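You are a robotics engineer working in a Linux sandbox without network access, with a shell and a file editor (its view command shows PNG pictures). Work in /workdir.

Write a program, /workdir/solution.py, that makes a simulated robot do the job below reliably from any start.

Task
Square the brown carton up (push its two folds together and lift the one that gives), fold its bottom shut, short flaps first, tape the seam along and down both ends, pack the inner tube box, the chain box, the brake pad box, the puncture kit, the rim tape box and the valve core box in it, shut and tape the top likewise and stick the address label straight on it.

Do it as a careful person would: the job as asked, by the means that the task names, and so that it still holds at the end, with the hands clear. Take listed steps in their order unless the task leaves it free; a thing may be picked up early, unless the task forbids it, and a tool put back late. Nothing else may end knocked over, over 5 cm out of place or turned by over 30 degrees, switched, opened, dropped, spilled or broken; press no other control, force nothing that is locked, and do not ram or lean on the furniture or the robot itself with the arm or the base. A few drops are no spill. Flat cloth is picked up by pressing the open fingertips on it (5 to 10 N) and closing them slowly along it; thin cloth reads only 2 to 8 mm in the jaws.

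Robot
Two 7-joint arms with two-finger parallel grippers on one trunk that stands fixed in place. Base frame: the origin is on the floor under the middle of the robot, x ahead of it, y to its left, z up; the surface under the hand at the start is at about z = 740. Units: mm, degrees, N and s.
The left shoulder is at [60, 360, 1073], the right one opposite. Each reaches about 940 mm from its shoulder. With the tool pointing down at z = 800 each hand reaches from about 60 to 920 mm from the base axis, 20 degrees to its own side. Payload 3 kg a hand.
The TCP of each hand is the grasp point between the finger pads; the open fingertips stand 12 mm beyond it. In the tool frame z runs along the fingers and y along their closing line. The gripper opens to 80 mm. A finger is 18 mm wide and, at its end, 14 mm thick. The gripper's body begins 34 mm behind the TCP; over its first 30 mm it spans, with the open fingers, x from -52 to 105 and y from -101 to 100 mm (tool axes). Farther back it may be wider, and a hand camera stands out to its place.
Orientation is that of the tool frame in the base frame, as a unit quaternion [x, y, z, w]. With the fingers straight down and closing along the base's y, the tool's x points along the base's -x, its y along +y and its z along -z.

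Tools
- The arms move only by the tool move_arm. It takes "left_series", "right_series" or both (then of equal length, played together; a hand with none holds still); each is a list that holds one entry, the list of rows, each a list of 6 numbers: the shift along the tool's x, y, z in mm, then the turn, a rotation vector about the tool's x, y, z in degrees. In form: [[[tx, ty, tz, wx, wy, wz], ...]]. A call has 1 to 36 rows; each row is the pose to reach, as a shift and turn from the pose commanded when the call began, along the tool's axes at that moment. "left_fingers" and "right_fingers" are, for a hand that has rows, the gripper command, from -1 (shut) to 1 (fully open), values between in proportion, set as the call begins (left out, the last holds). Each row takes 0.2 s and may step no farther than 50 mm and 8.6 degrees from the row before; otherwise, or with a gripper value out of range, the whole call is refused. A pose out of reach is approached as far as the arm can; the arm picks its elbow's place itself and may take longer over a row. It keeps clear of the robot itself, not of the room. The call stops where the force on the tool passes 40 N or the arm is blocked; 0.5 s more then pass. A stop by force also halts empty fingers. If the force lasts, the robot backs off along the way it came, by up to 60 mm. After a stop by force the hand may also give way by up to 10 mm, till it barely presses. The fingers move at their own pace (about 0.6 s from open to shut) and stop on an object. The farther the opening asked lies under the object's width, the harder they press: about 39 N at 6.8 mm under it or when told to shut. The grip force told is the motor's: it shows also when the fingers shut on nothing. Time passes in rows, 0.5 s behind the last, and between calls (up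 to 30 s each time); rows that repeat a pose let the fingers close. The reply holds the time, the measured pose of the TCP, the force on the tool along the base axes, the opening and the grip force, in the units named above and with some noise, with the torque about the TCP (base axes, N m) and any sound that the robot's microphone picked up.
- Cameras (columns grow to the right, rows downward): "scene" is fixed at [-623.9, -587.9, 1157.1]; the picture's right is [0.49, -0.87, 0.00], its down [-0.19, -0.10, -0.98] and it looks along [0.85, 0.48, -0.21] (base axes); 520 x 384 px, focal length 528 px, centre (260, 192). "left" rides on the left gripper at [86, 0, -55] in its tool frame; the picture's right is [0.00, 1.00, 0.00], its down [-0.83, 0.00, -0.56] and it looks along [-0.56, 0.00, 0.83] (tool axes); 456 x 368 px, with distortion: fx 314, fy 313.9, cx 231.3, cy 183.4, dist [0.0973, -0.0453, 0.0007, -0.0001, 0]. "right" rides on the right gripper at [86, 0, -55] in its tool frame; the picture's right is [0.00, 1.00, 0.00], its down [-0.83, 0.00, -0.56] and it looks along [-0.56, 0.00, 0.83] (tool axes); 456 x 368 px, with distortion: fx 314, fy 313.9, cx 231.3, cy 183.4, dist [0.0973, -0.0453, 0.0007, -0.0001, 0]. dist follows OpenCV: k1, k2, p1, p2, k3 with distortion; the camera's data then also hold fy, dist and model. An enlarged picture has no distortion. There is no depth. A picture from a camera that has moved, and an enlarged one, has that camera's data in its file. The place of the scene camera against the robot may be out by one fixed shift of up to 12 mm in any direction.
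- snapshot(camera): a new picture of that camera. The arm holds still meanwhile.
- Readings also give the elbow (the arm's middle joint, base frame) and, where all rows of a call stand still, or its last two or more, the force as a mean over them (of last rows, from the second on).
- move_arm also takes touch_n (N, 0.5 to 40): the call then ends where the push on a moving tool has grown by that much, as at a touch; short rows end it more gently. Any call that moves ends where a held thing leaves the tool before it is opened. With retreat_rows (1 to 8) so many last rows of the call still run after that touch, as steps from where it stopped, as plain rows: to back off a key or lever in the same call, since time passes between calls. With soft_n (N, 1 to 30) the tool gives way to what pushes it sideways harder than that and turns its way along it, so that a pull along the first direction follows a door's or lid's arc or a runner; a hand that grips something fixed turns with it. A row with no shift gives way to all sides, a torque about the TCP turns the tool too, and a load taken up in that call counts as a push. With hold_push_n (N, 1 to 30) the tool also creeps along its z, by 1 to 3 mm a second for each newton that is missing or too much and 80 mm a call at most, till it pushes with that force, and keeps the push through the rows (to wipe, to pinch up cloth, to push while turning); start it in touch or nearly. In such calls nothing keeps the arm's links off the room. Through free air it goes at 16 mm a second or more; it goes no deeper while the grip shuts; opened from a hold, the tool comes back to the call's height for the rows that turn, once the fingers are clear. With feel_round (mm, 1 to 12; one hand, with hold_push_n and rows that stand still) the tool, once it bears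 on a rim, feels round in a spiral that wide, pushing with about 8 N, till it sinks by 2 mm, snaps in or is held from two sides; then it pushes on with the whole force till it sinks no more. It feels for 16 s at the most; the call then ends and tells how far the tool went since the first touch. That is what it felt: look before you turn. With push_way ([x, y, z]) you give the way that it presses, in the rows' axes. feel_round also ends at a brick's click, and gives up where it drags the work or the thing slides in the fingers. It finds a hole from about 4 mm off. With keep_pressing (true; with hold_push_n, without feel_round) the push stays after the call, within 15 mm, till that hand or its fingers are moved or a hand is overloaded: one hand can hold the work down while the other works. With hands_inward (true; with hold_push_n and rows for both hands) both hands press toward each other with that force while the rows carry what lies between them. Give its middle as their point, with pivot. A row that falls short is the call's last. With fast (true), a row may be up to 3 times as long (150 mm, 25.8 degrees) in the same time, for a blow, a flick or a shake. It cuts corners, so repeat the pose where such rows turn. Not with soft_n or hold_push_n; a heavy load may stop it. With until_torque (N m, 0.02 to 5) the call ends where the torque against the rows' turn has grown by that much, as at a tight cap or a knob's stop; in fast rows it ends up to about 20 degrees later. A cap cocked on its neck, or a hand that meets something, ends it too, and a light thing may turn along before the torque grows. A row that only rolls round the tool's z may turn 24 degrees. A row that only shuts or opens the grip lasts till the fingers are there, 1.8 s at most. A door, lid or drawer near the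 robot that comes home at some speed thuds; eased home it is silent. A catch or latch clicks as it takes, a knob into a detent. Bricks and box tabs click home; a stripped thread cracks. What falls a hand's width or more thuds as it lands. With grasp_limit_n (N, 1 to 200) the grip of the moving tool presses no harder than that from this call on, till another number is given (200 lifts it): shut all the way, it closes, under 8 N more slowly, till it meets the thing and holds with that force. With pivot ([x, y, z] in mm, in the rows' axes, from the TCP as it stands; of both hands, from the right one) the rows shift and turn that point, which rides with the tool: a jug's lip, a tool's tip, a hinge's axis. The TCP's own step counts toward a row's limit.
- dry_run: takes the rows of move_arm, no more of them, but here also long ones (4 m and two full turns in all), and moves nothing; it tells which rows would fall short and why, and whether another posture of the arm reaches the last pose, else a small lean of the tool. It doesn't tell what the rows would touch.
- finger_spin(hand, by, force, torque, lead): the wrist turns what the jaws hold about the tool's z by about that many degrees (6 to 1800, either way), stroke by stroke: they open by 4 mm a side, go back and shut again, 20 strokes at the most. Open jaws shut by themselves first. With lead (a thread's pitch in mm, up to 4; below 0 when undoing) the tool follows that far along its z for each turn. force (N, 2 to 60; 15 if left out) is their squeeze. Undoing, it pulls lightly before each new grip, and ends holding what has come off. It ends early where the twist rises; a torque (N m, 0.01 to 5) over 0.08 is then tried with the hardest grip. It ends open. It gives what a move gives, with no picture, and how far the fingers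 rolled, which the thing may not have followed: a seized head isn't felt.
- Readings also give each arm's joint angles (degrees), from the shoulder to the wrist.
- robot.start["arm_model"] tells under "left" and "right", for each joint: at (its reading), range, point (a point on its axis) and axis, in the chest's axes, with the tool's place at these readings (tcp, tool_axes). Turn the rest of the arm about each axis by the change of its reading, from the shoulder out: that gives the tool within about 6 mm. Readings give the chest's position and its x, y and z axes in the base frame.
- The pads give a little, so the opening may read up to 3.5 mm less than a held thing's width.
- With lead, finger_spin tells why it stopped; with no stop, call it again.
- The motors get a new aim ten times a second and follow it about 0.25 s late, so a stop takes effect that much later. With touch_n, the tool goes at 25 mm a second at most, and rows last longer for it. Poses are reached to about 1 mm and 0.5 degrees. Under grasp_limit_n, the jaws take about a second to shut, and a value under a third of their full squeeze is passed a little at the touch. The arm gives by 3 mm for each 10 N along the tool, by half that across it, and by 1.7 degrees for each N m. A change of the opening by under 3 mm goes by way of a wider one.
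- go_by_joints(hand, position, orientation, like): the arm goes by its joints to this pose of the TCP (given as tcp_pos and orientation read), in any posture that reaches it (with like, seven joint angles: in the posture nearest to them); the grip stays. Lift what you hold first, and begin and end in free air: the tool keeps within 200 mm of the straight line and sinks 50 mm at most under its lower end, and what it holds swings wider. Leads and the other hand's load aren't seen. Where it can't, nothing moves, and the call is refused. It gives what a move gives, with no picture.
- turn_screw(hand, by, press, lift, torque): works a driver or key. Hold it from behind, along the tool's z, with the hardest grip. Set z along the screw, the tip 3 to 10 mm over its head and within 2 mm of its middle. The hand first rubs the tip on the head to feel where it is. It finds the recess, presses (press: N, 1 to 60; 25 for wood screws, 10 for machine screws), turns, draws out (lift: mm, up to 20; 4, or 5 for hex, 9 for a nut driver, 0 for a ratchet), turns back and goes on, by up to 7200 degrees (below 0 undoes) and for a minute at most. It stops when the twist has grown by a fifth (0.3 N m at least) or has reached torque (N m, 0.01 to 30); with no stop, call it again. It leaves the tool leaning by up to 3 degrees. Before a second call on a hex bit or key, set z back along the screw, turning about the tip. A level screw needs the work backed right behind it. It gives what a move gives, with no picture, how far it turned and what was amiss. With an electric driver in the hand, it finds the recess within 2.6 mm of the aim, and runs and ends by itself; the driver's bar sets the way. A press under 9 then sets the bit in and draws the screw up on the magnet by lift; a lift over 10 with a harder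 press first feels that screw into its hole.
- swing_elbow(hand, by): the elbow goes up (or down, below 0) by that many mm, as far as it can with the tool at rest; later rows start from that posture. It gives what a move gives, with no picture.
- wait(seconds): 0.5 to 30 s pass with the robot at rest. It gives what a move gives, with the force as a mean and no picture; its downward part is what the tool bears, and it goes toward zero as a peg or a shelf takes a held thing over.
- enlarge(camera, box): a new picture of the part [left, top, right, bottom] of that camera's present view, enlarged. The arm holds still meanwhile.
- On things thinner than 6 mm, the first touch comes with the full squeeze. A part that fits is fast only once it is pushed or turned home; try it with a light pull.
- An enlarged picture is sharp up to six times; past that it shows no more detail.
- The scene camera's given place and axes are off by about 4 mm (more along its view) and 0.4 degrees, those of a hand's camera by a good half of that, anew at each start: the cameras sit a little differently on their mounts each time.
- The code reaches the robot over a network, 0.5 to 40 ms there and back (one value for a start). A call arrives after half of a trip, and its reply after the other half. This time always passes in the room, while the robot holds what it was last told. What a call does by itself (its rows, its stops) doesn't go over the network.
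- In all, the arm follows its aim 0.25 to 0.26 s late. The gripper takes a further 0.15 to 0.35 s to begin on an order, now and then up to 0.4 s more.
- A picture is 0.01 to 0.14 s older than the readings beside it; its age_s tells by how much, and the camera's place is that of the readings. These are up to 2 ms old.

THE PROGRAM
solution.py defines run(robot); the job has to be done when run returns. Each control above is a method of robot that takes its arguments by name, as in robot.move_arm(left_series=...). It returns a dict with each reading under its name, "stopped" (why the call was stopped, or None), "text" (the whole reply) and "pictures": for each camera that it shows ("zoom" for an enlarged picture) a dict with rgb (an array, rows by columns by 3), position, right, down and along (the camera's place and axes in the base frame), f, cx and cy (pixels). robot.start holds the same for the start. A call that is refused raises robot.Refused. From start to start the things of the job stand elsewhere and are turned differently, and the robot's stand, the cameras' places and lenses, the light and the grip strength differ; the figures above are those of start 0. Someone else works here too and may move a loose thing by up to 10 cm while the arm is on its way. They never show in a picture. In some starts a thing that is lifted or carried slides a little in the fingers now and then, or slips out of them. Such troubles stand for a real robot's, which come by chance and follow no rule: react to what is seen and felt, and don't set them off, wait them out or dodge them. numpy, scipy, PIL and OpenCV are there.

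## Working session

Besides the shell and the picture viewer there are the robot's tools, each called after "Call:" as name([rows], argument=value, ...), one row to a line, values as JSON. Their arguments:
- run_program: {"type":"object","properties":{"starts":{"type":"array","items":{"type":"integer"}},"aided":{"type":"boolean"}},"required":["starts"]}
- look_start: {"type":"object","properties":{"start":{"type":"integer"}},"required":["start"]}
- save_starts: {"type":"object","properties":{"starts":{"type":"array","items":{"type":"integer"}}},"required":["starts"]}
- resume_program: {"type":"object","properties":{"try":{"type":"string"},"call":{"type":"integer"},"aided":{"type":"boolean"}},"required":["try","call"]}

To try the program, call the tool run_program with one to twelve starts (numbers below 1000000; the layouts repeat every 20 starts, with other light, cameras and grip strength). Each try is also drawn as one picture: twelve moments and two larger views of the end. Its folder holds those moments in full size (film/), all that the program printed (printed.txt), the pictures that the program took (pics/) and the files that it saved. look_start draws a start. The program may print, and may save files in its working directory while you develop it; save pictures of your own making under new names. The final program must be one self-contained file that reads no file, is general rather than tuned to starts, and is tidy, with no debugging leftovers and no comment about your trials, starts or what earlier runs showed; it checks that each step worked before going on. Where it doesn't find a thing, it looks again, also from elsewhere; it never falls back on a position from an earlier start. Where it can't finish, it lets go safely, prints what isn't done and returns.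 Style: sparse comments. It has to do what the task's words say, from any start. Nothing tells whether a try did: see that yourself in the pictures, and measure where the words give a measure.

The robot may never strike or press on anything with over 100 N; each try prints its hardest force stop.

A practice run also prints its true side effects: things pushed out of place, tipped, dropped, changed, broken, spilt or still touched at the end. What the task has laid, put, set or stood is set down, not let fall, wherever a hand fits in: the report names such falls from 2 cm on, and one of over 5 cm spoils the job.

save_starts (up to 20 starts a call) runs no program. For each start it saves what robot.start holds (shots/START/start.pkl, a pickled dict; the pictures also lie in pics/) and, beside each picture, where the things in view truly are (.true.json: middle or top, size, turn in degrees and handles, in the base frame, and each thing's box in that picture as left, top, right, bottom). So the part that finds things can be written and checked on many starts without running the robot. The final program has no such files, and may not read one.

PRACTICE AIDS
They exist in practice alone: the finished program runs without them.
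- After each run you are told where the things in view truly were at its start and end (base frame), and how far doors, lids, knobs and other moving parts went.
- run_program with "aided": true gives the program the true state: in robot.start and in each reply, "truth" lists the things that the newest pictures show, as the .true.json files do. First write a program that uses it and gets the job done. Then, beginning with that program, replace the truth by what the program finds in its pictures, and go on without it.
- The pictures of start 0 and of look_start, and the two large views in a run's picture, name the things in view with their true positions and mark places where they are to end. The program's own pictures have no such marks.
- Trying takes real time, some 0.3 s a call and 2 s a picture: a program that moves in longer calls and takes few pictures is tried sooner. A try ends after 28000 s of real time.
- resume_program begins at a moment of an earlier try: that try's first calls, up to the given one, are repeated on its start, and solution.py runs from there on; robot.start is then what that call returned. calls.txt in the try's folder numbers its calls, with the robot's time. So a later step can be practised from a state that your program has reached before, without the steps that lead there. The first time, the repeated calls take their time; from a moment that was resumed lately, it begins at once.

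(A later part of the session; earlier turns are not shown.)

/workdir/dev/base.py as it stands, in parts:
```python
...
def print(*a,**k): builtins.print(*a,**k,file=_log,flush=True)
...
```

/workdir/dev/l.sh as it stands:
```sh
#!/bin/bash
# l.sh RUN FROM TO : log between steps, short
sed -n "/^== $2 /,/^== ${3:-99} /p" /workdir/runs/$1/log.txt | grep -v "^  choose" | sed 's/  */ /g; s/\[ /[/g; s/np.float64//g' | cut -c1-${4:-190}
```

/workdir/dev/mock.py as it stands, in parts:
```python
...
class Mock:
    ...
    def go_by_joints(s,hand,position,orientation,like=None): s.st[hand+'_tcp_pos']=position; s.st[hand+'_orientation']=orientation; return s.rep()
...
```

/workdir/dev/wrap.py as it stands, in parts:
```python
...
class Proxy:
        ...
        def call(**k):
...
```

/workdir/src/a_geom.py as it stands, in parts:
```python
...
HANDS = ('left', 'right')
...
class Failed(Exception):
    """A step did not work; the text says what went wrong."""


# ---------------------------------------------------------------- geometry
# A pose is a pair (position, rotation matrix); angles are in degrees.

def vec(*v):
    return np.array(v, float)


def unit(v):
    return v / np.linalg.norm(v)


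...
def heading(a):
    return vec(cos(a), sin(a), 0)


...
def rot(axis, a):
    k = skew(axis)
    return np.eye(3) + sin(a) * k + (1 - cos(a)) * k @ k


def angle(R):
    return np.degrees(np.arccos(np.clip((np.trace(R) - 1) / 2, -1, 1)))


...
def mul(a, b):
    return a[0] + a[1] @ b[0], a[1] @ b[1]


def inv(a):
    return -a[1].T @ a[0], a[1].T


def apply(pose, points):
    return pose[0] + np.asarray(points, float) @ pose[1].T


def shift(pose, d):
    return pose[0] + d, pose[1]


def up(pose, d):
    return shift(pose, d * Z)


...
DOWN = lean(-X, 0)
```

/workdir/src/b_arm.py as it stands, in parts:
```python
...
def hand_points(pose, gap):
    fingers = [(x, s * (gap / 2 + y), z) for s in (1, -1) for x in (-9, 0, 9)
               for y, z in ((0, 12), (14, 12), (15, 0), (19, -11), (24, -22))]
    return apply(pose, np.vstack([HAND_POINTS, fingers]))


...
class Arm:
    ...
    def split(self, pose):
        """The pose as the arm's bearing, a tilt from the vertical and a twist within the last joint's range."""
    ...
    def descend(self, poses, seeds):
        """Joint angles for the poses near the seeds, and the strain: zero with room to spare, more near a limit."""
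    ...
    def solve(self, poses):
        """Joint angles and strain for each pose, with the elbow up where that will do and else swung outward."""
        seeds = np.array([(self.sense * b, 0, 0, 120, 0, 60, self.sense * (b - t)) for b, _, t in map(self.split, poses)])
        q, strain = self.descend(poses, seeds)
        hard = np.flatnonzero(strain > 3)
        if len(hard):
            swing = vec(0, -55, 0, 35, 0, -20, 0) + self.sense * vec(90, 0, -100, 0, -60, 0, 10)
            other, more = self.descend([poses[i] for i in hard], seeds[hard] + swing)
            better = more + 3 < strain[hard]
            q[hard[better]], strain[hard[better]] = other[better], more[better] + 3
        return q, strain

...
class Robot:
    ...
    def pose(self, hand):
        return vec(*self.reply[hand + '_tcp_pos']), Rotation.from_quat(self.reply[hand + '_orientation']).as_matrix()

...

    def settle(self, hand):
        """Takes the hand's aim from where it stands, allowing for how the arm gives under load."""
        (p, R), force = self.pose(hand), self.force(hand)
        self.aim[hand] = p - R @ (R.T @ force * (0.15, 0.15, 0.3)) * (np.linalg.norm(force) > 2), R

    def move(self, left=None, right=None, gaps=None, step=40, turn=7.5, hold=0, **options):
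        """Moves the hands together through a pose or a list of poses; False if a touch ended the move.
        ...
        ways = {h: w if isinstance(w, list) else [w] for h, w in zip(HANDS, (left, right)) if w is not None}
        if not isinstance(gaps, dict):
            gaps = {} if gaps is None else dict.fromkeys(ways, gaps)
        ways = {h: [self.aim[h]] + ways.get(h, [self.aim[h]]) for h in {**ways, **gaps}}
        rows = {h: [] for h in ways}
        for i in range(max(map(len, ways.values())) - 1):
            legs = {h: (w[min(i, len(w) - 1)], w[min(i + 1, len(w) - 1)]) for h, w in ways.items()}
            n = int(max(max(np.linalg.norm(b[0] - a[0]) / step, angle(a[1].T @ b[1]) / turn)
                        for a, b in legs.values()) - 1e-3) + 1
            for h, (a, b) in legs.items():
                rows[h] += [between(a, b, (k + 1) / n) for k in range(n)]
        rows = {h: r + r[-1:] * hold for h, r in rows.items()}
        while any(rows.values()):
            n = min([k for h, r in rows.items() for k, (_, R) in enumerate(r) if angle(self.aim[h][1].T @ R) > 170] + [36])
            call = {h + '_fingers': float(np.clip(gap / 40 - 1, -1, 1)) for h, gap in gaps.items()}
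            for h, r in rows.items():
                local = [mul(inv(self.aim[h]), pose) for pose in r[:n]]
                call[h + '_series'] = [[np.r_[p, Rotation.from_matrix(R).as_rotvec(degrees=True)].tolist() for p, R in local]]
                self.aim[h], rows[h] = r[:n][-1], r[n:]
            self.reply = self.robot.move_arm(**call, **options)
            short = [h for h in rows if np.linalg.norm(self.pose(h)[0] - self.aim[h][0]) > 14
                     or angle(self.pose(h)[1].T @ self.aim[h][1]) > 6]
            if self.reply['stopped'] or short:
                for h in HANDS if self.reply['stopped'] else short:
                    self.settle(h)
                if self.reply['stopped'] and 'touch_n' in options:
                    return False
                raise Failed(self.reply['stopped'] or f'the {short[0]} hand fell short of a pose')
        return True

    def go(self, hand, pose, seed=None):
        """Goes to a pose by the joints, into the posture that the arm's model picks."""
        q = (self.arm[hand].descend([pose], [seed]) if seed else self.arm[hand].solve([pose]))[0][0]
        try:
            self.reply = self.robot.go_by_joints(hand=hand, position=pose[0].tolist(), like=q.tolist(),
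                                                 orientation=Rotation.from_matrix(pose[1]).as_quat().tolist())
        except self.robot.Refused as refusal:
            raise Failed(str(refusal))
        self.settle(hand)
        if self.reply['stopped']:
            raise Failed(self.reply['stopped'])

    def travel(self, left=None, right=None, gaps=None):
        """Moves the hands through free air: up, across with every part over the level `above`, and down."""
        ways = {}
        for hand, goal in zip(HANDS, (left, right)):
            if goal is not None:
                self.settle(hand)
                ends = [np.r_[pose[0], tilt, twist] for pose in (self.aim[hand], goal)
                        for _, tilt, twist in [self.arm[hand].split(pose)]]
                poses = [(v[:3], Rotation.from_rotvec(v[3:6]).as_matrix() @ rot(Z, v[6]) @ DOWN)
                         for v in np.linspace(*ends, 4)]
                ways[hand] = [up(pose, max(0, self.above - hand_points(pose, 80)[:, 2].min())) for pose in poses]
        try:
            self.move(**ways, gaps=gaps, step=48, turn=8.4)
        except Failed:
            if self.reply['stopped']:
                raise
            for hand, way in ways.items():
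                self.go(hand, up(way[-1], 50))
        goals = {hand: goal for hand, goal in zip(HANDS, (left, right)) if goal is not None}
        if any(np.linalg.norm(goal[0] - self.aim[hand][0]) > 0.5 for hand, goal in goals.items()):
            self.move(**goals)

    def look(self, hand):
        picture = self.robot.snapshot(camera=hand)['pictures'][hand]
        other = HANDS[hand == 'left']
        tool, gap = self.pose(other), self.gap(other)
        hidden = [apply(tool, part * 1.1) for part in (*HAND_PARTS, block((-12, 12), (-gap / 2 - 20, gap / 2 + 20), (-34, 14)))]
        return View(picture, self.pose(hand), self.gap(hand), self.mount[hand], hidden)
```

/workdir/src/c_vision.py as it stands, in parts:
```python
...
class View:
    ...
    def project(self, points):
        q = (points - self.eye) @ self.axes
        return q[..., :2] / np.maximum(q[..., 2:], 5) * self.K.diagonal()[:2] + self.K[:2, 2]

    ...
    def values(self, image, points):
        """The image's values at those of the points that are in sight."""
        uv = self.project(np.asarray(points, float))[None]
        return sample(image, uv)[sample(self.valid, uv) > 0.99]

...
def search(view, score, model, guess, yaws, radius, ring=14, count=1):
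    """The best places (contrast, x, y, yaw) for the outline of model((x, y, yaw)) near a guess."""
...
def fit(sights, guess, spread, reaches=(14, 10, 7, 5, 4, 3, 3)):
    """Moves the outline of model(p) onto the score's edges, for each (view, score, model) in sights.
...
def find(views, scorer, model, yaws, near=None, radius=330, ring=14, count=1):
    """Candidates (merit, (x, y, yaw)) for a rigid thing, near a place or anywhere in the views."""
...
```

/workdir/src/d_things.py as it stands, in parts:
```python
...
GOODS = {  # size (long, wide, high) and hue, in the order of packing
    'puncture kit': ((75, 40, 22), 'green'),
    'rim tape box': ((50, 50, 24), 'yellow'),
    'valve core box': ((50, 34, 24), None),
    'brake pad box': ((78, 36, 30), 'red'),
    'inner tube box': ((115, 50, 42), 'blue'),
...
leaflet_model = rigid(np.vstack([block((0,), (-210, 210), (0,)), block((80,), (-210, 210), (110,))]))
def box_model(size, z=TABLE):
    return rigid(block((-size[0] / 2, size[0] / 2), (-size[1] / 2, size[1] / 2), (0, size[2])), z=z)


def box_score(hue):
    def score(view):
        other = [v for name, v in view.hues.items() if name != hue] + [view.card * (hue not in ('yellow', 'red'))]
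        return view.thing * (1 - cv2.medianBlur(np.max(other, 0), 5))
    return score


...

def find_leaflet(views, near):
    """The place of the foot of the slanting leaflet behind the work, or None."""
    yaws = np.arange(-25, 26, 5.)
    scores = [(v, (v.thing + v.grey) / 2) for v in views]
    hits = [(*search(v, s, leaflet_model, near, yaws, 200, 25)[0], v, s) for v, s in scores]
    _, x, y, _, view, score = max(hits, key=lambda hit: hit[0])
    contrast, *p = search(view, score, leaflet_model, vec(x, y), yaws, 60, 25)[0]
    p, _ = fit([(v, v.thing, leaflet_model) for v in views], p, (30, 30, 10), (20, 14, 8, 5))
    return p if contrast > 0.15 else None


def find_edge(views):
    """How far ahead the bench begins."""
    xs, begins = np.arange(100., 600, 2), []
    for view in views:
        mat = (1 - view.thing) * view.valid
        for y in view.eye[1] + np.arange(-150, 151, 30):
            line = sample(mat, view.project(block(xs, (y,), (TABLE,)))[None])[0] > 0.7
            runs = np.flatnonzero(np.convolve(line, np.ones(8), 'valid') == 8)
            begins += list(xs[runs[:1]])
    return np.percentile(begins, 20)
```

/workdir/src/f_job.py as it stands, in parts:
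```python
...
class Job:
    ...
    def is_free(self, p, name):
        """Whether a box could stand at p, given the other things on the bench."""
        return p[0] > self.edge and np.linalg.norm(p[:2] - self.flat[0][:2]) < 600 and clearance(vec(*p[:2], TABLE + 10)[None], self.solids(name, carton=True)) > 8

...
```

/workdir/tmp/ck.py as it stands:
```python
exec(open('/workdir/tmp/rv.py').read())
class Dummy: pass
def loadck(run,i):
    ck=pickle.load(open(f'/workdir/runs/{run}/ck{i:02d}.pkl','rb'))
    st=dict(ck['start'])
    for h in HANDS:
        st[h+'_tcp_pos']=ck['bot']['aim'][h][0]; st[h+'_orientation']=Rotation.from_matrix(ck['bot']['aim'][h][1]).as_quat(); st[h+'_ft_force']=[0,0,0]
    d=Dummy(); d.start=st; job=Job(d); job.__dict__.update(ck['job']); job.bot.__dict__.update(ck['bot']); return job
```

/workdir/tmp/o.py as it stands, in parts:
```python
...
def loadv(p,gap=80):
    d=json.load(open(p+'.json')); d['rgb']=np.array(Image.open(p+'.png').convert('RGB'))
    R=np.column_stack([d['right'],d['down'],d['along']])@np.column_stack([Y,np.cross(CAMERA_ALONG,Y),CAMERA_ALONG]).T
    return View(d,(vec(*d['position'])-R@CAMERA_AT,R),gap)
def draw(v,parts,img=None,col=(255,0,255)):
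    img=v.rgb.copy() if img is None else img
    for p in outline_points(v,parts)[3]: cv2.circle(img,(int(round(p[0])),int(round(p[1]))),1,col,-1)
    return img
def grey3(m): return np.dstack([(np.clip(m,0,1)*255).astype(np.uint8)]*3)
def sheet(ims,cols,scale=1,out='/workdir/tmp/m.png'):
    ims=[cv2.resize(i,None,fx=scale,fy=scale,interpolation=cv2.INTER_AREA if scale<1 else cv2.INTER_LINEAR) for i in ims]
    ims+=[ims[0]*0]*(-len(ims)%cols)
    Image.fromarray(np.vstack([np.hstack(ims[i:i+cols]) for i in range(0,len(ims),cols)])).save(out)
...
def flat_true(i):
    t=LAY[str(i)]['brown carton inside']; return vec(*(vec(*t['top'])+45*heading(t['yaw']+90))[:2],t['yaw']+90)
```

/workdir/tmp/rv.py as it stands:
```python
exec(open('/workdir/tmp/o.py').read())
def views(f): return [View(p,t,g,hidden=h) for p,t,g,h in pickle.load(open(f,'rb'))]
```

View /workdir/tmp/m.png

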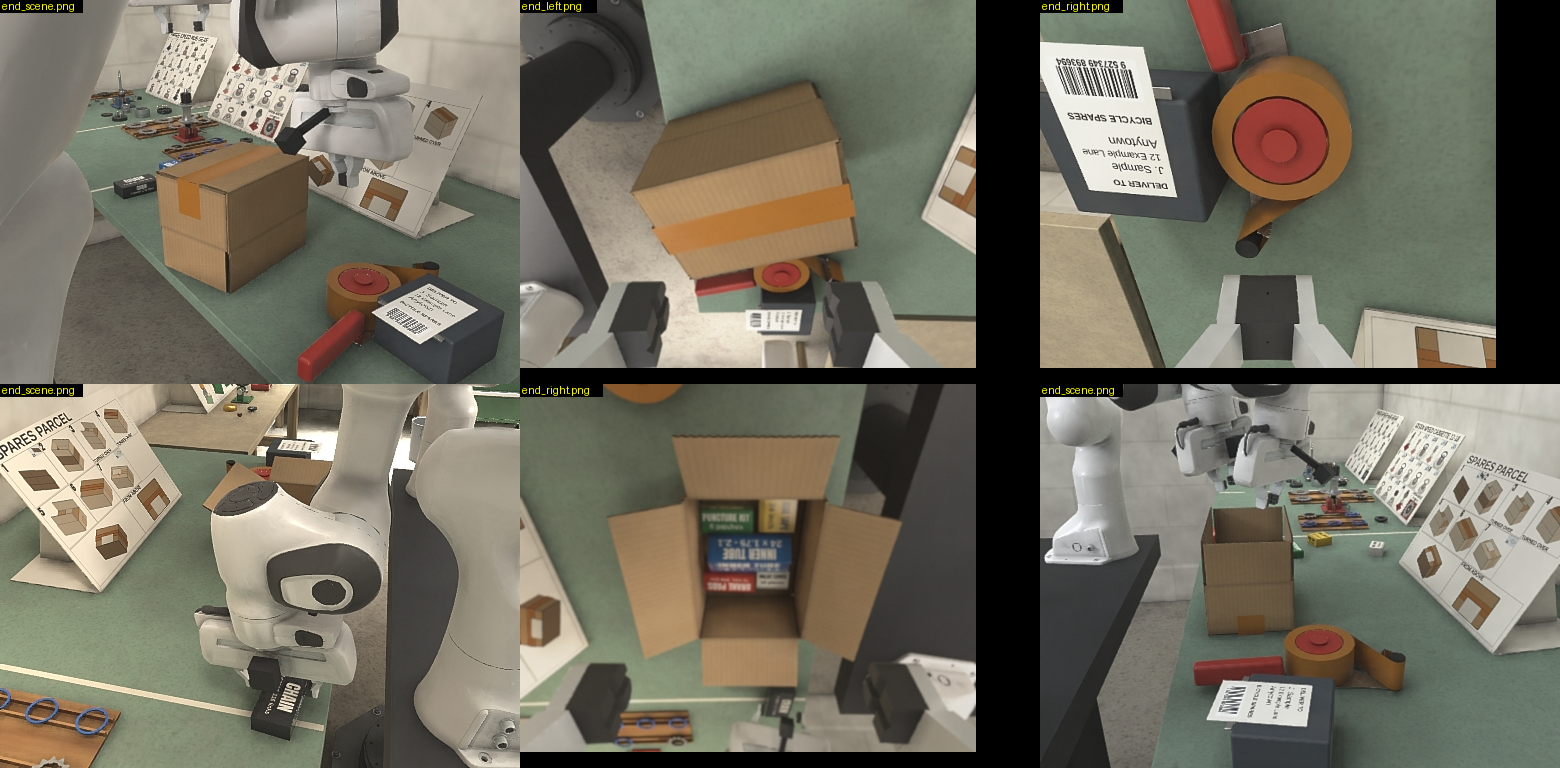

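```bash
cd /workdir; dev/l.sh 055_start5 5 7 | sed 's/ q / /g; s/ move / /' | cut -c1-150 | sed -n '8,200p' | grep -v "rip'" | grep -v " l \["; python3 - <<'E'
from PIL import Image
import glob
a=Image.open('/workdir/runs/055_start5/end_scene.png').crop((140,100,300,270)).resize((480,510),Image.LANCZOS)
fs=sorted(glob.glob('/workdir/runs/055_start5/v*_carton.png')); print(fs)
b=Image.open(fs[-1]); c=Image.open(fs[-2])
M=Image.new('RGB',(480+912,736)); M.paste(a,(0,0)); M.paste(b,(480,0)); M.paste(c,(480,368)); M.save('/workdir/tmp/m.png')
E
```

```text
 65 find_carton [470.2 52.2 30.6 1.6 82.5 87.7 49.3 45.8] err [4.9 -3.2] 2.2 | C[437.0, 118.0, 866.0] y-150.0 t90 bbf=45.6 bw=90.8 fbf=45.6 lbf=88 lw=
== 6 tape the bottom (call 65, 131s)
 66 136s r [448 -264 1040] F[0.4 0.6 -0.3] g80 
 67 136s r [447 -264 1003] F[-0.7 0.4 -0.1] g80 
 68 find_gun [630.2 -291.6 1.3] err [-0.9 3.1] 0.3 0.2s
 69 138s r [447 -262 823] F[0. 0.6 -0.3] g50 
 70 140s r [446 -262 772] F[-0.4 0.4 0.3] g50 
 71 142s r [448 -262 774] F[-0.1 3. 4.5] g22 
 72 143s r [446 -263 832] F[-0.1 -0.5 -4.4] g22 
 73 145s r [448 -263 1072] F[0.2 -0.1 -4.1] g22 
 82 159s r [672 52 1164] F[0.4 -1.7 -4.5] g22 
 83 162s r [616 138 1049] F[0.8 -0.2 -4. ] g22 
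 84 163s r [614 136 1050] F[0. 0.2 -3.7] g22 
 85 164s r [612 135 1050] F[0. 0.3 -3.9] g22 
 86 165s r [610 134 1050] F[0.1 -0.4 -4.3] g22 
 87 166s r [608 132 1050] F[1.9 1.9 -3.1] g22 
 88 167s r [607 131 1050] F[1.9 1.4 -4.4] g22 
 89 168s r [605 129 1050] F[4.2 2.4 -3.5] g22 
 90 170s r [605 129 1102] F[4.3 2.9 -4.9] g22 
 91 172s r [596 125 1116] F[0.7 0.6 -1.2] g22 
 92 173s r [586 120 1116] F[1.1 0.7 2.8] g22 
 93 174s r [576 113 1116] F[1.2 0.1 3.4] g22 
 94 175s r [565 107 1116] F[1.6 1.8 4.5] g22 
 97 183s r [534 88 1116] F[0.7 -0.2 2.9] g22 
 98 186s r [472 51 1119] F[1.2 0.1 3.3] g22 
 99 189s r [396 7 1112] F[0.8 0.8 3.8] g22 
 100 192s r [318 -40 1089] F[-0.2 -0.4 0.7] g22 
 101 194s r [266 -71 1060] F[1. 0.7 0.3] g22 
 102 199s r [239 -87 1022] F[-0.4 0.4 -4. ] g22 
 103 200s r [241 -86 1021] F[0.5 -0.2 -3.9] g22 
 104 201s r [242 -86 1021] F[-0.1 -0.7 -4.9] g22 
 105 202s r [244 -84 1021] F[-0.7 -0.1 -4.1] g22 
 106 203s r [245 -84 1022] F[0.1 -0.3 -4. ] g22 
 107 204s r [246 -83 1021] F[0.1 0.2 -4.8] g22 
 108 205s r [247 -82 1021] F[-0.3 -0.4 -4. ] g22 
 109 206s r [248 -82 1021] F[-1.3 -1.6 -2.8] g22 
 110 206s r [248 -82 1027] F[-1.2 -1.1 -4. ] g22 
 111 208s r [248 -81 1021] F[-3.8 -1.2 -3.3] g22 
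 112 209s r [248 -82 1014] F[-3.4 -1.1 -2.9] g22 
 113 210s r [248 -81 1006] F[-2.8 -1.4 -3.3] g22 
 114 211s r [248 -82 998] F[-1.1 -0.7 -3.8] g22 
 115 212s r [261 -74 1011] F[-2.8 -1.4 -3.6] g22 
 116 214s r [275 -66 1023] F[-2.5 -1. -4.6] g22 
 117 215s r [284 -60 1030] F[-4.3 -1.7 -3.2] g22 
 117 SOUND ['heard: snap']
 118 217s r [294 -54 1036] F[-4.4 -2.3 -2.7] g22 
 119 218s r [304 -49 1042] F[-5. -2.1 -1.8] g22 
 120 219s r [314 -42 1047] F[-8.6 -4.4 4.1] g22 
 121 220s r [323 -37 1052] F[-7.9 -4.9 4.5] g22 
 122 222s r [330 -32 1055] F[-6.8 -5. 6.1] g22 
 123 224s r [306 -48 1053] F[0. 0.2 -5. ] g22 
 124 226s r [306 -47 1186] F[0. -0.5 -4.4] g22 
 127 235s r [446 -262 795] F[0.1 0. -3.5] g22 
 129 239s r [447 -261 776] F[0.4 -0.2 -0.3] g55 
 130 240s r [446 -263 927] F[0.2 0.4 -0.4] g55 
 133 find_carton [470.5 53.6 31.9 2.3 84.2 90. 85.8 84.7] err [6.4 -1.3] 3.2 | C[436.0, 121.0, 866.0] y-149.0 t90 bbf=90.1 bw=91.2 fbf=90.3 lbf=90 lw=
== 7 turn it upright (call 133, 244s)
['/workdir/runs/055_start5/v039_carton.png', '/workdir/runs/055_start5/v046_carton.png', '/workdir/runs/055_start5/v057_carton.png', '/workdir/runs/055_start5/v065_carton.png', '/workdir/runs/055_start5/v133_carton.png', '/workdir/runs/055_start5/v144_carton.png', '/workdir/runs/055_start5/v158_carton.png']
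```

View /workdir/tmp/m.png

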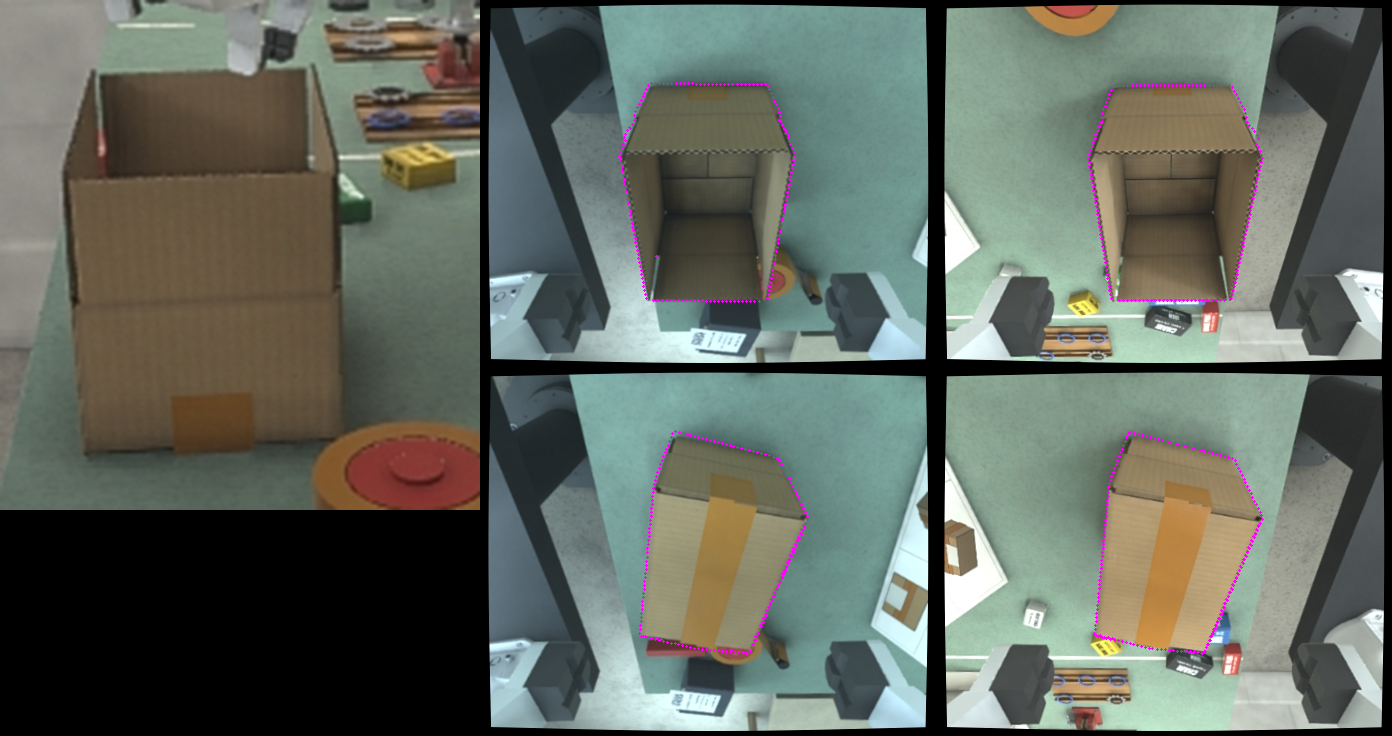

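```bash
cd /workdir; python3 - <<'E'
exec(open('/workdir/tmp/ck.py').read())
vs=views('/workdir/runs/055_start1/v010_flat.pkl'); j=loadck('055_start1',1)
print(j.leaflet, LAY['1']['leaflet'])
m=box_model(GOODS['valve core box'][0])
for merit,p in find(vs,box_score(None),m,np.arange(0,180,12.),None,330,9,3): print(round(merit,2),p,j.is_free(p,'valve core box'))
for merit,p in find(vs,box_score(None),m,np.arange(0,180,12.),(762,182),30,9,1): print('near',round(merit,2),p,j.is_free(p,'valve core box'))
ims=[]
for v in vs:
    uv=v.project(vec(762,182,752))
    if 0<uv[0]<456 and 0<uv[1]<368:
        x,y=np.clip(uv.astype(int)-50,0,(356,268)); ims+=[v.rgb[y:y+100,x:x+100],grey3(box_score(None)(v))[y:y+100,x:x+100],grey3(v.white)[y:y+100,x:x+100]]
sheet(ims,6,2)
E
```

```text
[804.3   0.   14.9] {'name': 'leaflet', 'centre': [919.0, 37.0, 873.0], 'size': [420.0, 193.0, 265.0], 'yaw': -85.0, 'tilt': 0, 'foot_top_z': [740.0, 1005.0]}
1.0 [766.5 178.   63.7] False
1.0 [766.6 178.   63.7] False
0.75 [855.4 -79.1  94.5] False
0.63 [738.1 633.4 118.3] False
0.58 [391.5 280.5  70. ] False
0.56 [953.8 444.7  96.7] False
0.5 [ 859.4 -155.1   88.4] False
near 1.0 [766.5 178.   63.7] False
near 1.0 [766.5 178.1  63.7] False
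near 0.74 [766.5 178.1  63.7] False
```

View /workdir/tmp/m.png

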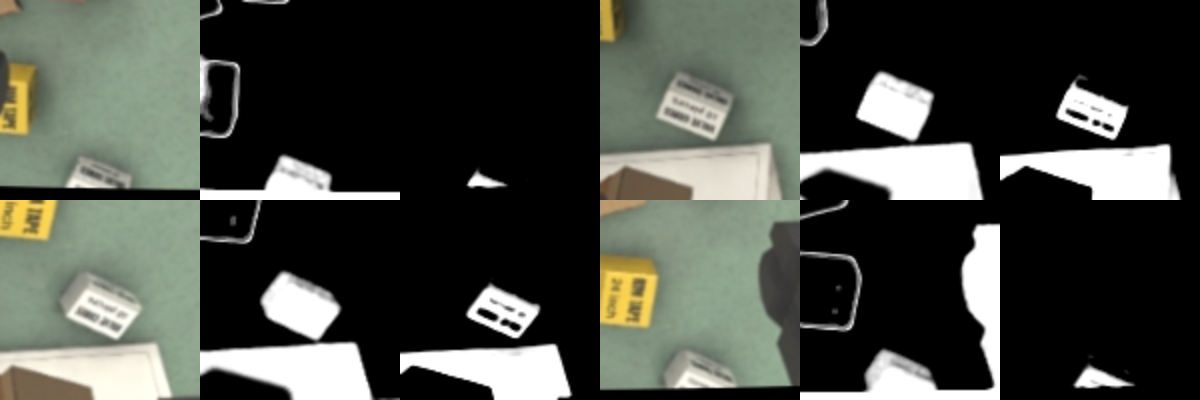

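```bash
cd /workdir; cat > tmp/lf.py <<'E'
exec(open('/workdir/tmp/ck.py').read())
def surveys():
    for i,d in sorted(SURV.items()):
        fs=[f[:-4] for f in sorted(glob.glob(d+'pics/*.png')) if '000_' not in f and 'scene' not in f][:6]
        yield i,[loadv(f) for f in fs]
    for f in sorted(glob.glob('/workdir/runs/05[4-9]_start*/v010_flat.pkl')+glob.glob('/workdir/runs/0[6-9]?_start*/v010_flat.pkl')):
        yield int(f.split('start')[1].split('/')[0])%20,views(f)
def leaf_true(i):
    t=LAY[str(i)].get('leaflet'); return t and vec(*(vec(*t['centre'])-96*heading(t['yaw']+90))[:2],t['yaw']+90)
if __name__=='__main__':
  ims=[]
  for i,vs in surveys():
    p=find_leaflet(vs,flat_true(i)[:2]+(290,-40)); t=leaf_true(i)
    print(i,p,t, None if p is None or t is None else ((p-t)@rot(Z,t[2])))
    if i in (1,) and len(ims)<6: ims+=[draw(v,leaflet_model(p)) for v in vs]
  sheet(ims,3,0.7)
E
python3 tmp/lf.py
```

```text
0 [791.7 191.  -15.1] [791.9 197.2 -14. ] [ 1.4 -6.  -1.1]
1 [828.6  28.4   4.3] [823.4  28.6   5. ] [ 5.2 -0.7 -0.7]
2 [696.4  21.7   0.1] [691.  25.   0.] [ 5.4 -3.3  0.1]
3 [853.3   6.2   6.3] [837.5 163.    6. ] [  -0.7 -157.6    0.3]
4 [693.4 158.1  -3.2] [691.2 157.7  -4. ] [2.1 0.5 0.8]
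6 [795.  -23.   -0.1] [791. -25.   0.] [ 4.   2.  -0.1]
7 [793.7 -24.4  -0.3] [791. -25.   0.] [ 2.7  0.6 -0.3]
8 [842.   40.   -0.1] [841. 125.   0.] [  1.  -85.   -0.1]
9 [783.4  19.    0. ] [779.  20.   0.] [ 4.4 -1.   0. ]
10 [826.   -9.7  14.9] None None
1 [805.6   0.3  15. ] [823.4  28.6   5. ] [-20.2 -26.6  10. ]
2 [695.2  22.7   0.5] [691.  25.   0.] [ 4.2 -2.3  0.5]
5 [774.  -18.5   6.1] None None
8 [845.5 120.4   0.3] [841. 125.   0.] [ 4.5 -4.6  0.3]
1 [804.2   0.1  15. ] [823.4  28.6   5. ] [-21.6 -26.8  10. ]
2 [695.1  22.8   0.5] [691.  25.   0.] [ 4.1 -2.2  0.5]
5 [774.3 -18.5   6.1] None None
8 [844.8 120.8   0.1] [841. 125.   0.] [ 3.8 -4.2  0.1]
```

View /workdir/tmp/m.png

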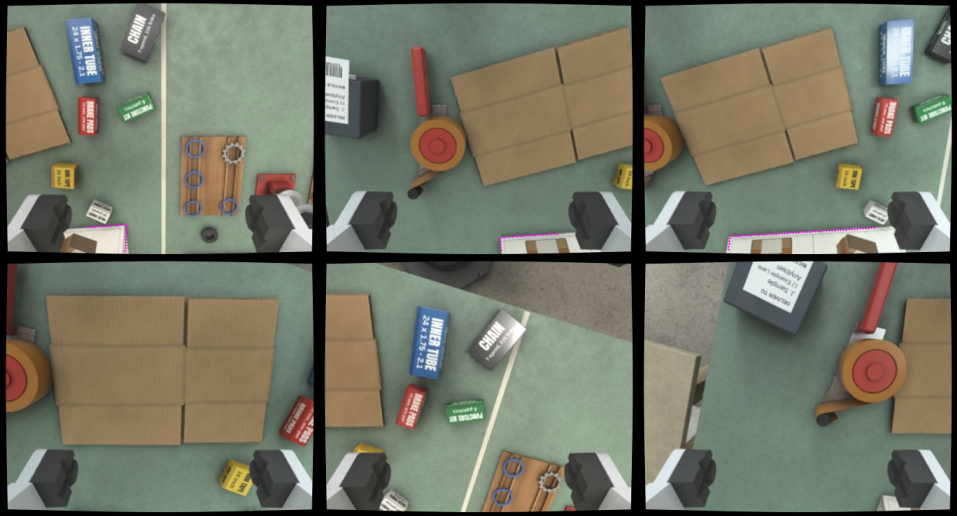

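```bash
cd /workdir; python3 - <<'E'
s=open('src/d_things.py').read()
a=s.index('def find_leaflet'); b=s.index('def find_edge')
s=s[:a]+'''def find_leaflet(views, near):
    """The place of the foot of the slanting leaflet behind the work, or None."""
    hits = [search(v, (v.thing + v.grey) / 2, leaflet_model, near, np.arange(-25, 26, 5.), 200, 25)[0] for v in views]
    fits = [fit([(v, v.thing, leaflet_model) for v in views], (x, y, yaw + turn), (40, 60, 10), (24, 18, 12, 8, 5))
            for contrast, x, y, yaw in sorted(hits)[-3:] for turn in (-7, 0, 7) if contrast > 0.15]
    p, share = max(fits, key=lambda pair: pair[1], default=(None, 0))
    return p if share > 0.3 else None


'''+s[b:]
open('src/d_things.py','w').write(s)
E
sed -i 's/return p if share > 0.3 else None/print(round(share,2),end=" "); return p if share > 0.3 else None/' src/d_things.py; time python3 tmp/lf.py;  sed -i 's/print(round(share,2),end=" "); //' src/d_things.py
```

```text
0.87 0 [791.6 191.  -15.1] [791.9 197.2 -14. ] [ 1.3 -6.1 -1.1]
0.95 1 [828.7  28.3   4.3] [823.4  28.6   5. ] [ 5.3 -0.8 -0.7]
0.61 2 [696.4  21.7   0.1] [691.  25.   0.] [ 5.4 -3.3  0.1]
0.7 3 [836.  215.2   4.2] [837.5 163.    6. ] [ 4.  52.1 -1.8]
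0.63 4 [693.4 158.1  -3.2] [691.2 157.7  -4. ] [2.1 0.5 0.8]
0.88 6 [795.  -23.1  -0.1] [791. -25.   0.] [ 4.   1.9 -0.1]
0.88 7 [793.7 -24.4  -0.3] [791. -25.   0.] [ 2.7  0.6 -0.3]
0.68 8 [841.9  48.   -0.2] [841. 125.   0.] [  0.9 -77.   -0.2]
0.92 9 [783.5  19.1   0. ] [779.  20.   0.] [ 4.5 -0.9  0. ]
0.85 10 [825.9  -9.6  14.9] None None
0.47 1 [830.1  27.8   4.5] [823.4  28.6   5. ] [ 6.6 -1.4 -0.5]
0.71 2 [695.3  22.7   0.5] [691.  25.   0.] [ 4.3 -2.3  0.5]
0.7 5 [774.  -18.4   6.1] None None
0.71 8 [845.5 120.5   0.3] [841. 125.   0.] [ 4.5 -4.5  0.3]
0.49 1 [829.9  27.1   4.4] [823.4  28.6   5. ] [ 6.4 -2.1 -0.6]
0.7 2 [695.2  22.9   0.5] [691.  25.   0.] [ 4.2 -2.1  0.5]
0.7 5 [774.3 -18.5   6.1] None None
0.62 8 [844.8 121.    0.2] [841. 125.   0.] [ 3.8 -4.   0.2]
real	0m22.776s
user	0m20.641s
sys	0m1.099s
```

```bash
cd /workdir; cp -r src tmp/src_055; cat > tmp/ed.py <<'E'
def sub(f,a,b):
    f='/workdir/src/'+f; s=open(f).read(); assert s.count(a)==1,(f,a,s.count(a)); open(f,'w').write(s.replace(a,b))
def cut(f,a,b,new):
    f='/workdir/src/'+f; s=open(f).read(); assert s.count(a)==1,(f,a,s.count(a)); i=s.index(a); j=s.index(b,i+1) if b else len(s); open(f,'w').write(s[:i]+new+s[j:])
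E
python3 - <<'E'
exec(open('/workdir/tmp/ed.py').read())
sub('a_geom.py','''what went wrong."""
''','''what went wrong."""


class Dropped(Failed):
    """A thing has slipped out of the fingers."""
''')
B='b_arm.py'
sub(B,"better = more + 3 < strain[hard]","better = more + 6 < strain[hard]")
sub(B,"more[better] + 3","more[better] + 6")
sub(B,"hard = np.flatnonzero(strain > 3)","hard = np.flatnonzero(strain > 6)")
sub(B,'''    def settle(self, hand):''','''    def heard(self, sound):
        return any(sound in line for line in self.reply['text'].splitlines() if line.startswith('heard'))

    def series(self, hand, poses):
        local = [mul(inv(self.aim[hand]), pose) for pose in poses]
        return [[np.r_[p, Rotation.from_matrix(R).as_rotvec(degrees=True)].tolist() for p, R in local]]

    def settle(self, hand):''')
cut(B,"                local = [mul(inv(self.aim[h])","                self.aim[h], rows[h]","                call[h + '_series'] = self.series(h, r[:n])\n")
sub(B,"""                if self.reply['stopped'] and 'touch_n' in options:
""","""                if 'left the tool' in (self.reply['stopped'] or ''):
                    raise Dropped(self.reply['stopped'])
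                if self.reply['stopped'] and 'touch_n' in options:
""")
cut(B,"    def go(self","    def look(self",'''    def go(self, hand, pose, seed=None):
        """Goes to a pose by the joints, into the posture that the arm's model picks or the one nearest to a seed."""
        q = (self.arm[hand].solve([pose]) if seed is None else self.arm[hand].descend([pose], [seed]))[0][0]
        try:
            self.reply = self.robot.go_by_joints(hand=hand, position=pose[0].tolist(), like=q.tolist(),
                                                 orientation=Rotation.from_matrix(pose[1]).as_quat().tolist())
        except self.robot.Refused as refusal:
            raise Failed(str(refusal))
        self.settle(hand)
        if self.reply['stopped']:
            raise (Dropped if 'left the tool' in self.reply['stopped'] else Failed)(self.reply['stopped'])

    def prepare(self, hand, poses):
        """Changes the arm's posture, in free air, if it would fall short of the poses from this one."""
        if 'fall short' in self.robot.dry_run(**{hand + '_series': self.series(hand, poses)})['text']:
            q, strain = self.arm[hand].solve(poses)
            try:
                self.go(hand, up(self.aim[hand], 30), q[strain.argmax()])
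            except Failed:
                if self.reply['stopped']:
                    raise

    def route(self, hand, goal):
        ends = [np.r_[pose[0], tilt, twist] for pose in (self.aim[hand], goal) for _, tilt, twist in [self.arm[hand].split(pose)]]
        poses = [(v[:3], Rotation.from_rotvec(v[3:6]).as_matrix() @ rot(Z, v[6]) @ DOWN) for v in np.linspace(*ends, 4)]
        return [up(pose, max(0, self.above - hand_points(pose, 80)[:, 2].min())) for pose in poses]

    def travel(self, left=None, right=None, gaps=None, then=(None, None)):
        """Moves the hands through free air: up, across with every part over the level `above`, and down.

        then: for each hand, poses that it has to reach afterwards."""
        goals = {hand: goal for hand, goal in zip(HANDS, (left, right)) if goal is not None}
        for hand in goals:
            self.settle(hand)
        turn = max(angle(self.aim[hand][1].T @ goal[1]) for hand, goal in goals.items())
        if turn > 10 or any(np.hypot(*(goal[0] - self.aim[hand][0])[:2]) > 25 for hand, goal in goals.items()):
            ways = {hand: self.route(hand, goal) for hand, goal in goals.items()}
            if len(ways) == 2 and turn > 20:
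                # The hands turn only while they are well apart.
                apart = [(apply(a, -70 * Z) - apply(b, -70 * Z)) * (1, 1, 0) for a, b in zip(*ways.values())]
                push = [unit(d) * max(0, 320 - np.linalg.norm(d)) / 2 for d in apart]
                ways = {hand: [way[0], *(shift(pose, side * d) for pose, d in zip(way, push)), way[-1]]
                        for (hand, way), side in zip(ways.items(), (1, -1))}
            try:
                self.move(**ways, gaps=gaps, step=48, turn=8.4)
            except Failed:
                if self.reply['stopped']:
                    raise
                for hand, way in ways.items():
                    self.go(hand, up(way[-2 if len(way) > 4 else -1], 40))
        for hand, more in zip(HANDS, then):
            if more:
                self.prepare(hand, [goals[hand], *more])
        if gaps is not None or any(np.linalg.norm(goal[0] - self.aim[hand][0]) > 0.5 for hand, goal in goals.items()):
            self.move(**goals, gaps=gaps)

''')
sub(B,"for a, b in legs.values()) - 1e-3) + 1\n","for a, b in legs.values()) + 0.999) or int(i == 0)\n")
E
grep -n "0.999" -B3 -A5 src/b_arm.py; cat dev/mock.py | head -70
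```

```text
166-        for i in range(max(map(len, ways.values())) - 1):
167-            legs = {h: (w[min(i, len(w) - 1)], w[min(i + 1, len(w) - 1)]) for h, w in ways.items()}
168-            n = int(max(max(np.linalg.norm(b[0] - a[0]) / step, angle(a[1].T @ b[1]) / turn)
169:                        for a, b in legs.values()) + 0.999) or int(i == 0)
170-            for h, (a, b) in legs.items():
171-                rows[h] += [between(a, b, (k + 1) / n) for k in range(n)]
172-        rows = {h: r + r[-1:] * hold for h, r in rows.items()}
173-        while any(rows.values()):
174-            n = min([k for h, r in rows.items() for k, (_, R) in enumerate(r) if angle(self.aim[h][1].T @ R) > 170] + [36])
"""Runs solution.py against a kinematic mock with stubbed finders, to catch code errors."""
import warnings; warnings.simplefilter('ignore')
import sys,os,pickle,json,numpy as np
from scipy.spatial.transform import Rotation as Rot
os.makedirs('/tmp/mock',exist_ok=True); os.chdir('/tmp/mock')
G={}; exec(compile(open('/workdir/solution.py').read(),'solution.py','exec'),G)
lay=sys.argv[1] if len(sys.argv)>1 else '2'
T=json.load(open('/workdir/tmp/lays.json'))[lay]; vec=G['vec']
class Mock:
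    class Refused(Exception): pass
    def __init__(s):
        s.start=pickle.load(open('/workdir/shots/2/start.pkl','rb')); s.st={k:v for k,v in s.start.items() if k not in('pictures','arm_model','truth')}; s.st['stopped']=None; s.st['text']=''; s.rows=0; s.calls=0; s.pics=0
    def rep(s):
        s.calls+=1; d=np.array(s.st['left_tcp_pos'])-s.st['right_tcp_pos']; d/=np.linalg.norm(d)
        s.st['left_ft_force']=list(16*d); s.st['right_ft_force']=list(-12*d)
        fr=sys._getframe()
        while fr:
            if fr.f_code.co_name=='lay_tape':
                x=fr.f_locals.get('x',0); s.st['right_ft_force']=list(fr.f_locals['carton'][1]@vec(6*(110<x<128)-4*(-131<x<-110),0,8*(-110<x<110)))
            fr=fr.f_back
        return dict(s.st)
    def move_arm(s,left_series=None,right_series=None,left_fingers=None,right_fingers=None,**k):
        json.dumps([left_series,right_series,left_fingers,right_fingers,k])
        if left_series and right_series: assert len(left_series[0])==len(right_series[0])
        for h,ser,f in(('left',left_series,left_fingers),('right',right_series,right_fingers)):
            if not ser: assert f is None; continue
            r=np.array([[0]*6]+ser[0]); assert 2<=len(r)<=37
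            assert np.linalg.norm(np.diff(r[:,:3],axis=0),axis=1).max()<=50
            Rs=Rot.from_rotvec(r[:,3:],degrees=True); assert np.degrees((Rs[:-1].inv()*Rs[1:]).magnitude()).max()<=8.6
            R=Rot.from_quat(s.st[h+'_orientation']); s.st[h+'_tcp_pos']=list(s.st[h+'_tcp_pos']+R.apply(r[-1,:3])); s.st[h+'_orientation']=list((R*Rs[-1]).as_quat())
            if f is not None:
                g=40*(f+1); fr=sys._getframe()
                while fr and g<1:
                    if fr.f_code.co_name=='take_gun': g=22
                    if 'size' in fr.f_locals and fr.f_code.co_name in('pack','take_box'): g=fr.f_locals['size'][1]-1
                    fr=fr.f_back
                s.st[h+'_finger_gap']=g
        s.rows+=len(r)-1; return s.rep()
    def go_by_joints(s,hand,position,orientation,like=None): s.st[hand+'_tcp_pos']=position; s.st[hand+'_orientation']=orientation; return s.rep()
    def wait(s,seconds): return s.rep()
    def snapshot(s,camera): s.pics+=1; return {'pictures':{camera:s.start['pictures'][camera]},'text':'','stopped':None}
t=T['brown carton inside']; g=T['red tape gun']; l=T['address label']
G.update(find_flat=lambda *a,**k:vec(*(vec(*t['top'])+45*G['heading'](t['yaw']+90))[:2],t['yaw']+90),
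 find_gun=lambda *a,**k:vec(*G['apply'](G['spot'](*g['centre'][:2],g['yaw']),(140,-48,0))[:2],g['yaw']),
 find_label=lambda *a,**k:vec(*l['centre'][:2],l['yaw']+90),find_leaflet=lambda *a,**k:None,find_edge=lambda *a:300.,
 find_box=lambda v,n,free,*a,**k:(free(vec(*T[n]['centre'][:2],0)),vec(*T[n]['centre'][:2],T[n]['yaw']))[1],
 find_tube=lambda v,near:vec(*near,0),find_carton=lambda v,rim,near,flaps:vec(*near,0,*flaps))
if os.path.exists('/workdir/dev/mock_more.py'): exec(open('/workdir/dev/mock_more.py').read())
if 'shot' in G: G['shot']=lambda *a:0; G['VERBOSE']=0
m=Mock(); G['run'](m); print('calls',m.calls,'rows',m.rows,'pics',m.pics)
if os.path.exists('log.txt'): os.system('grep -A3 -E "FAILED|DONE" log.txt | cut -c1-400; rm log.txt')
```

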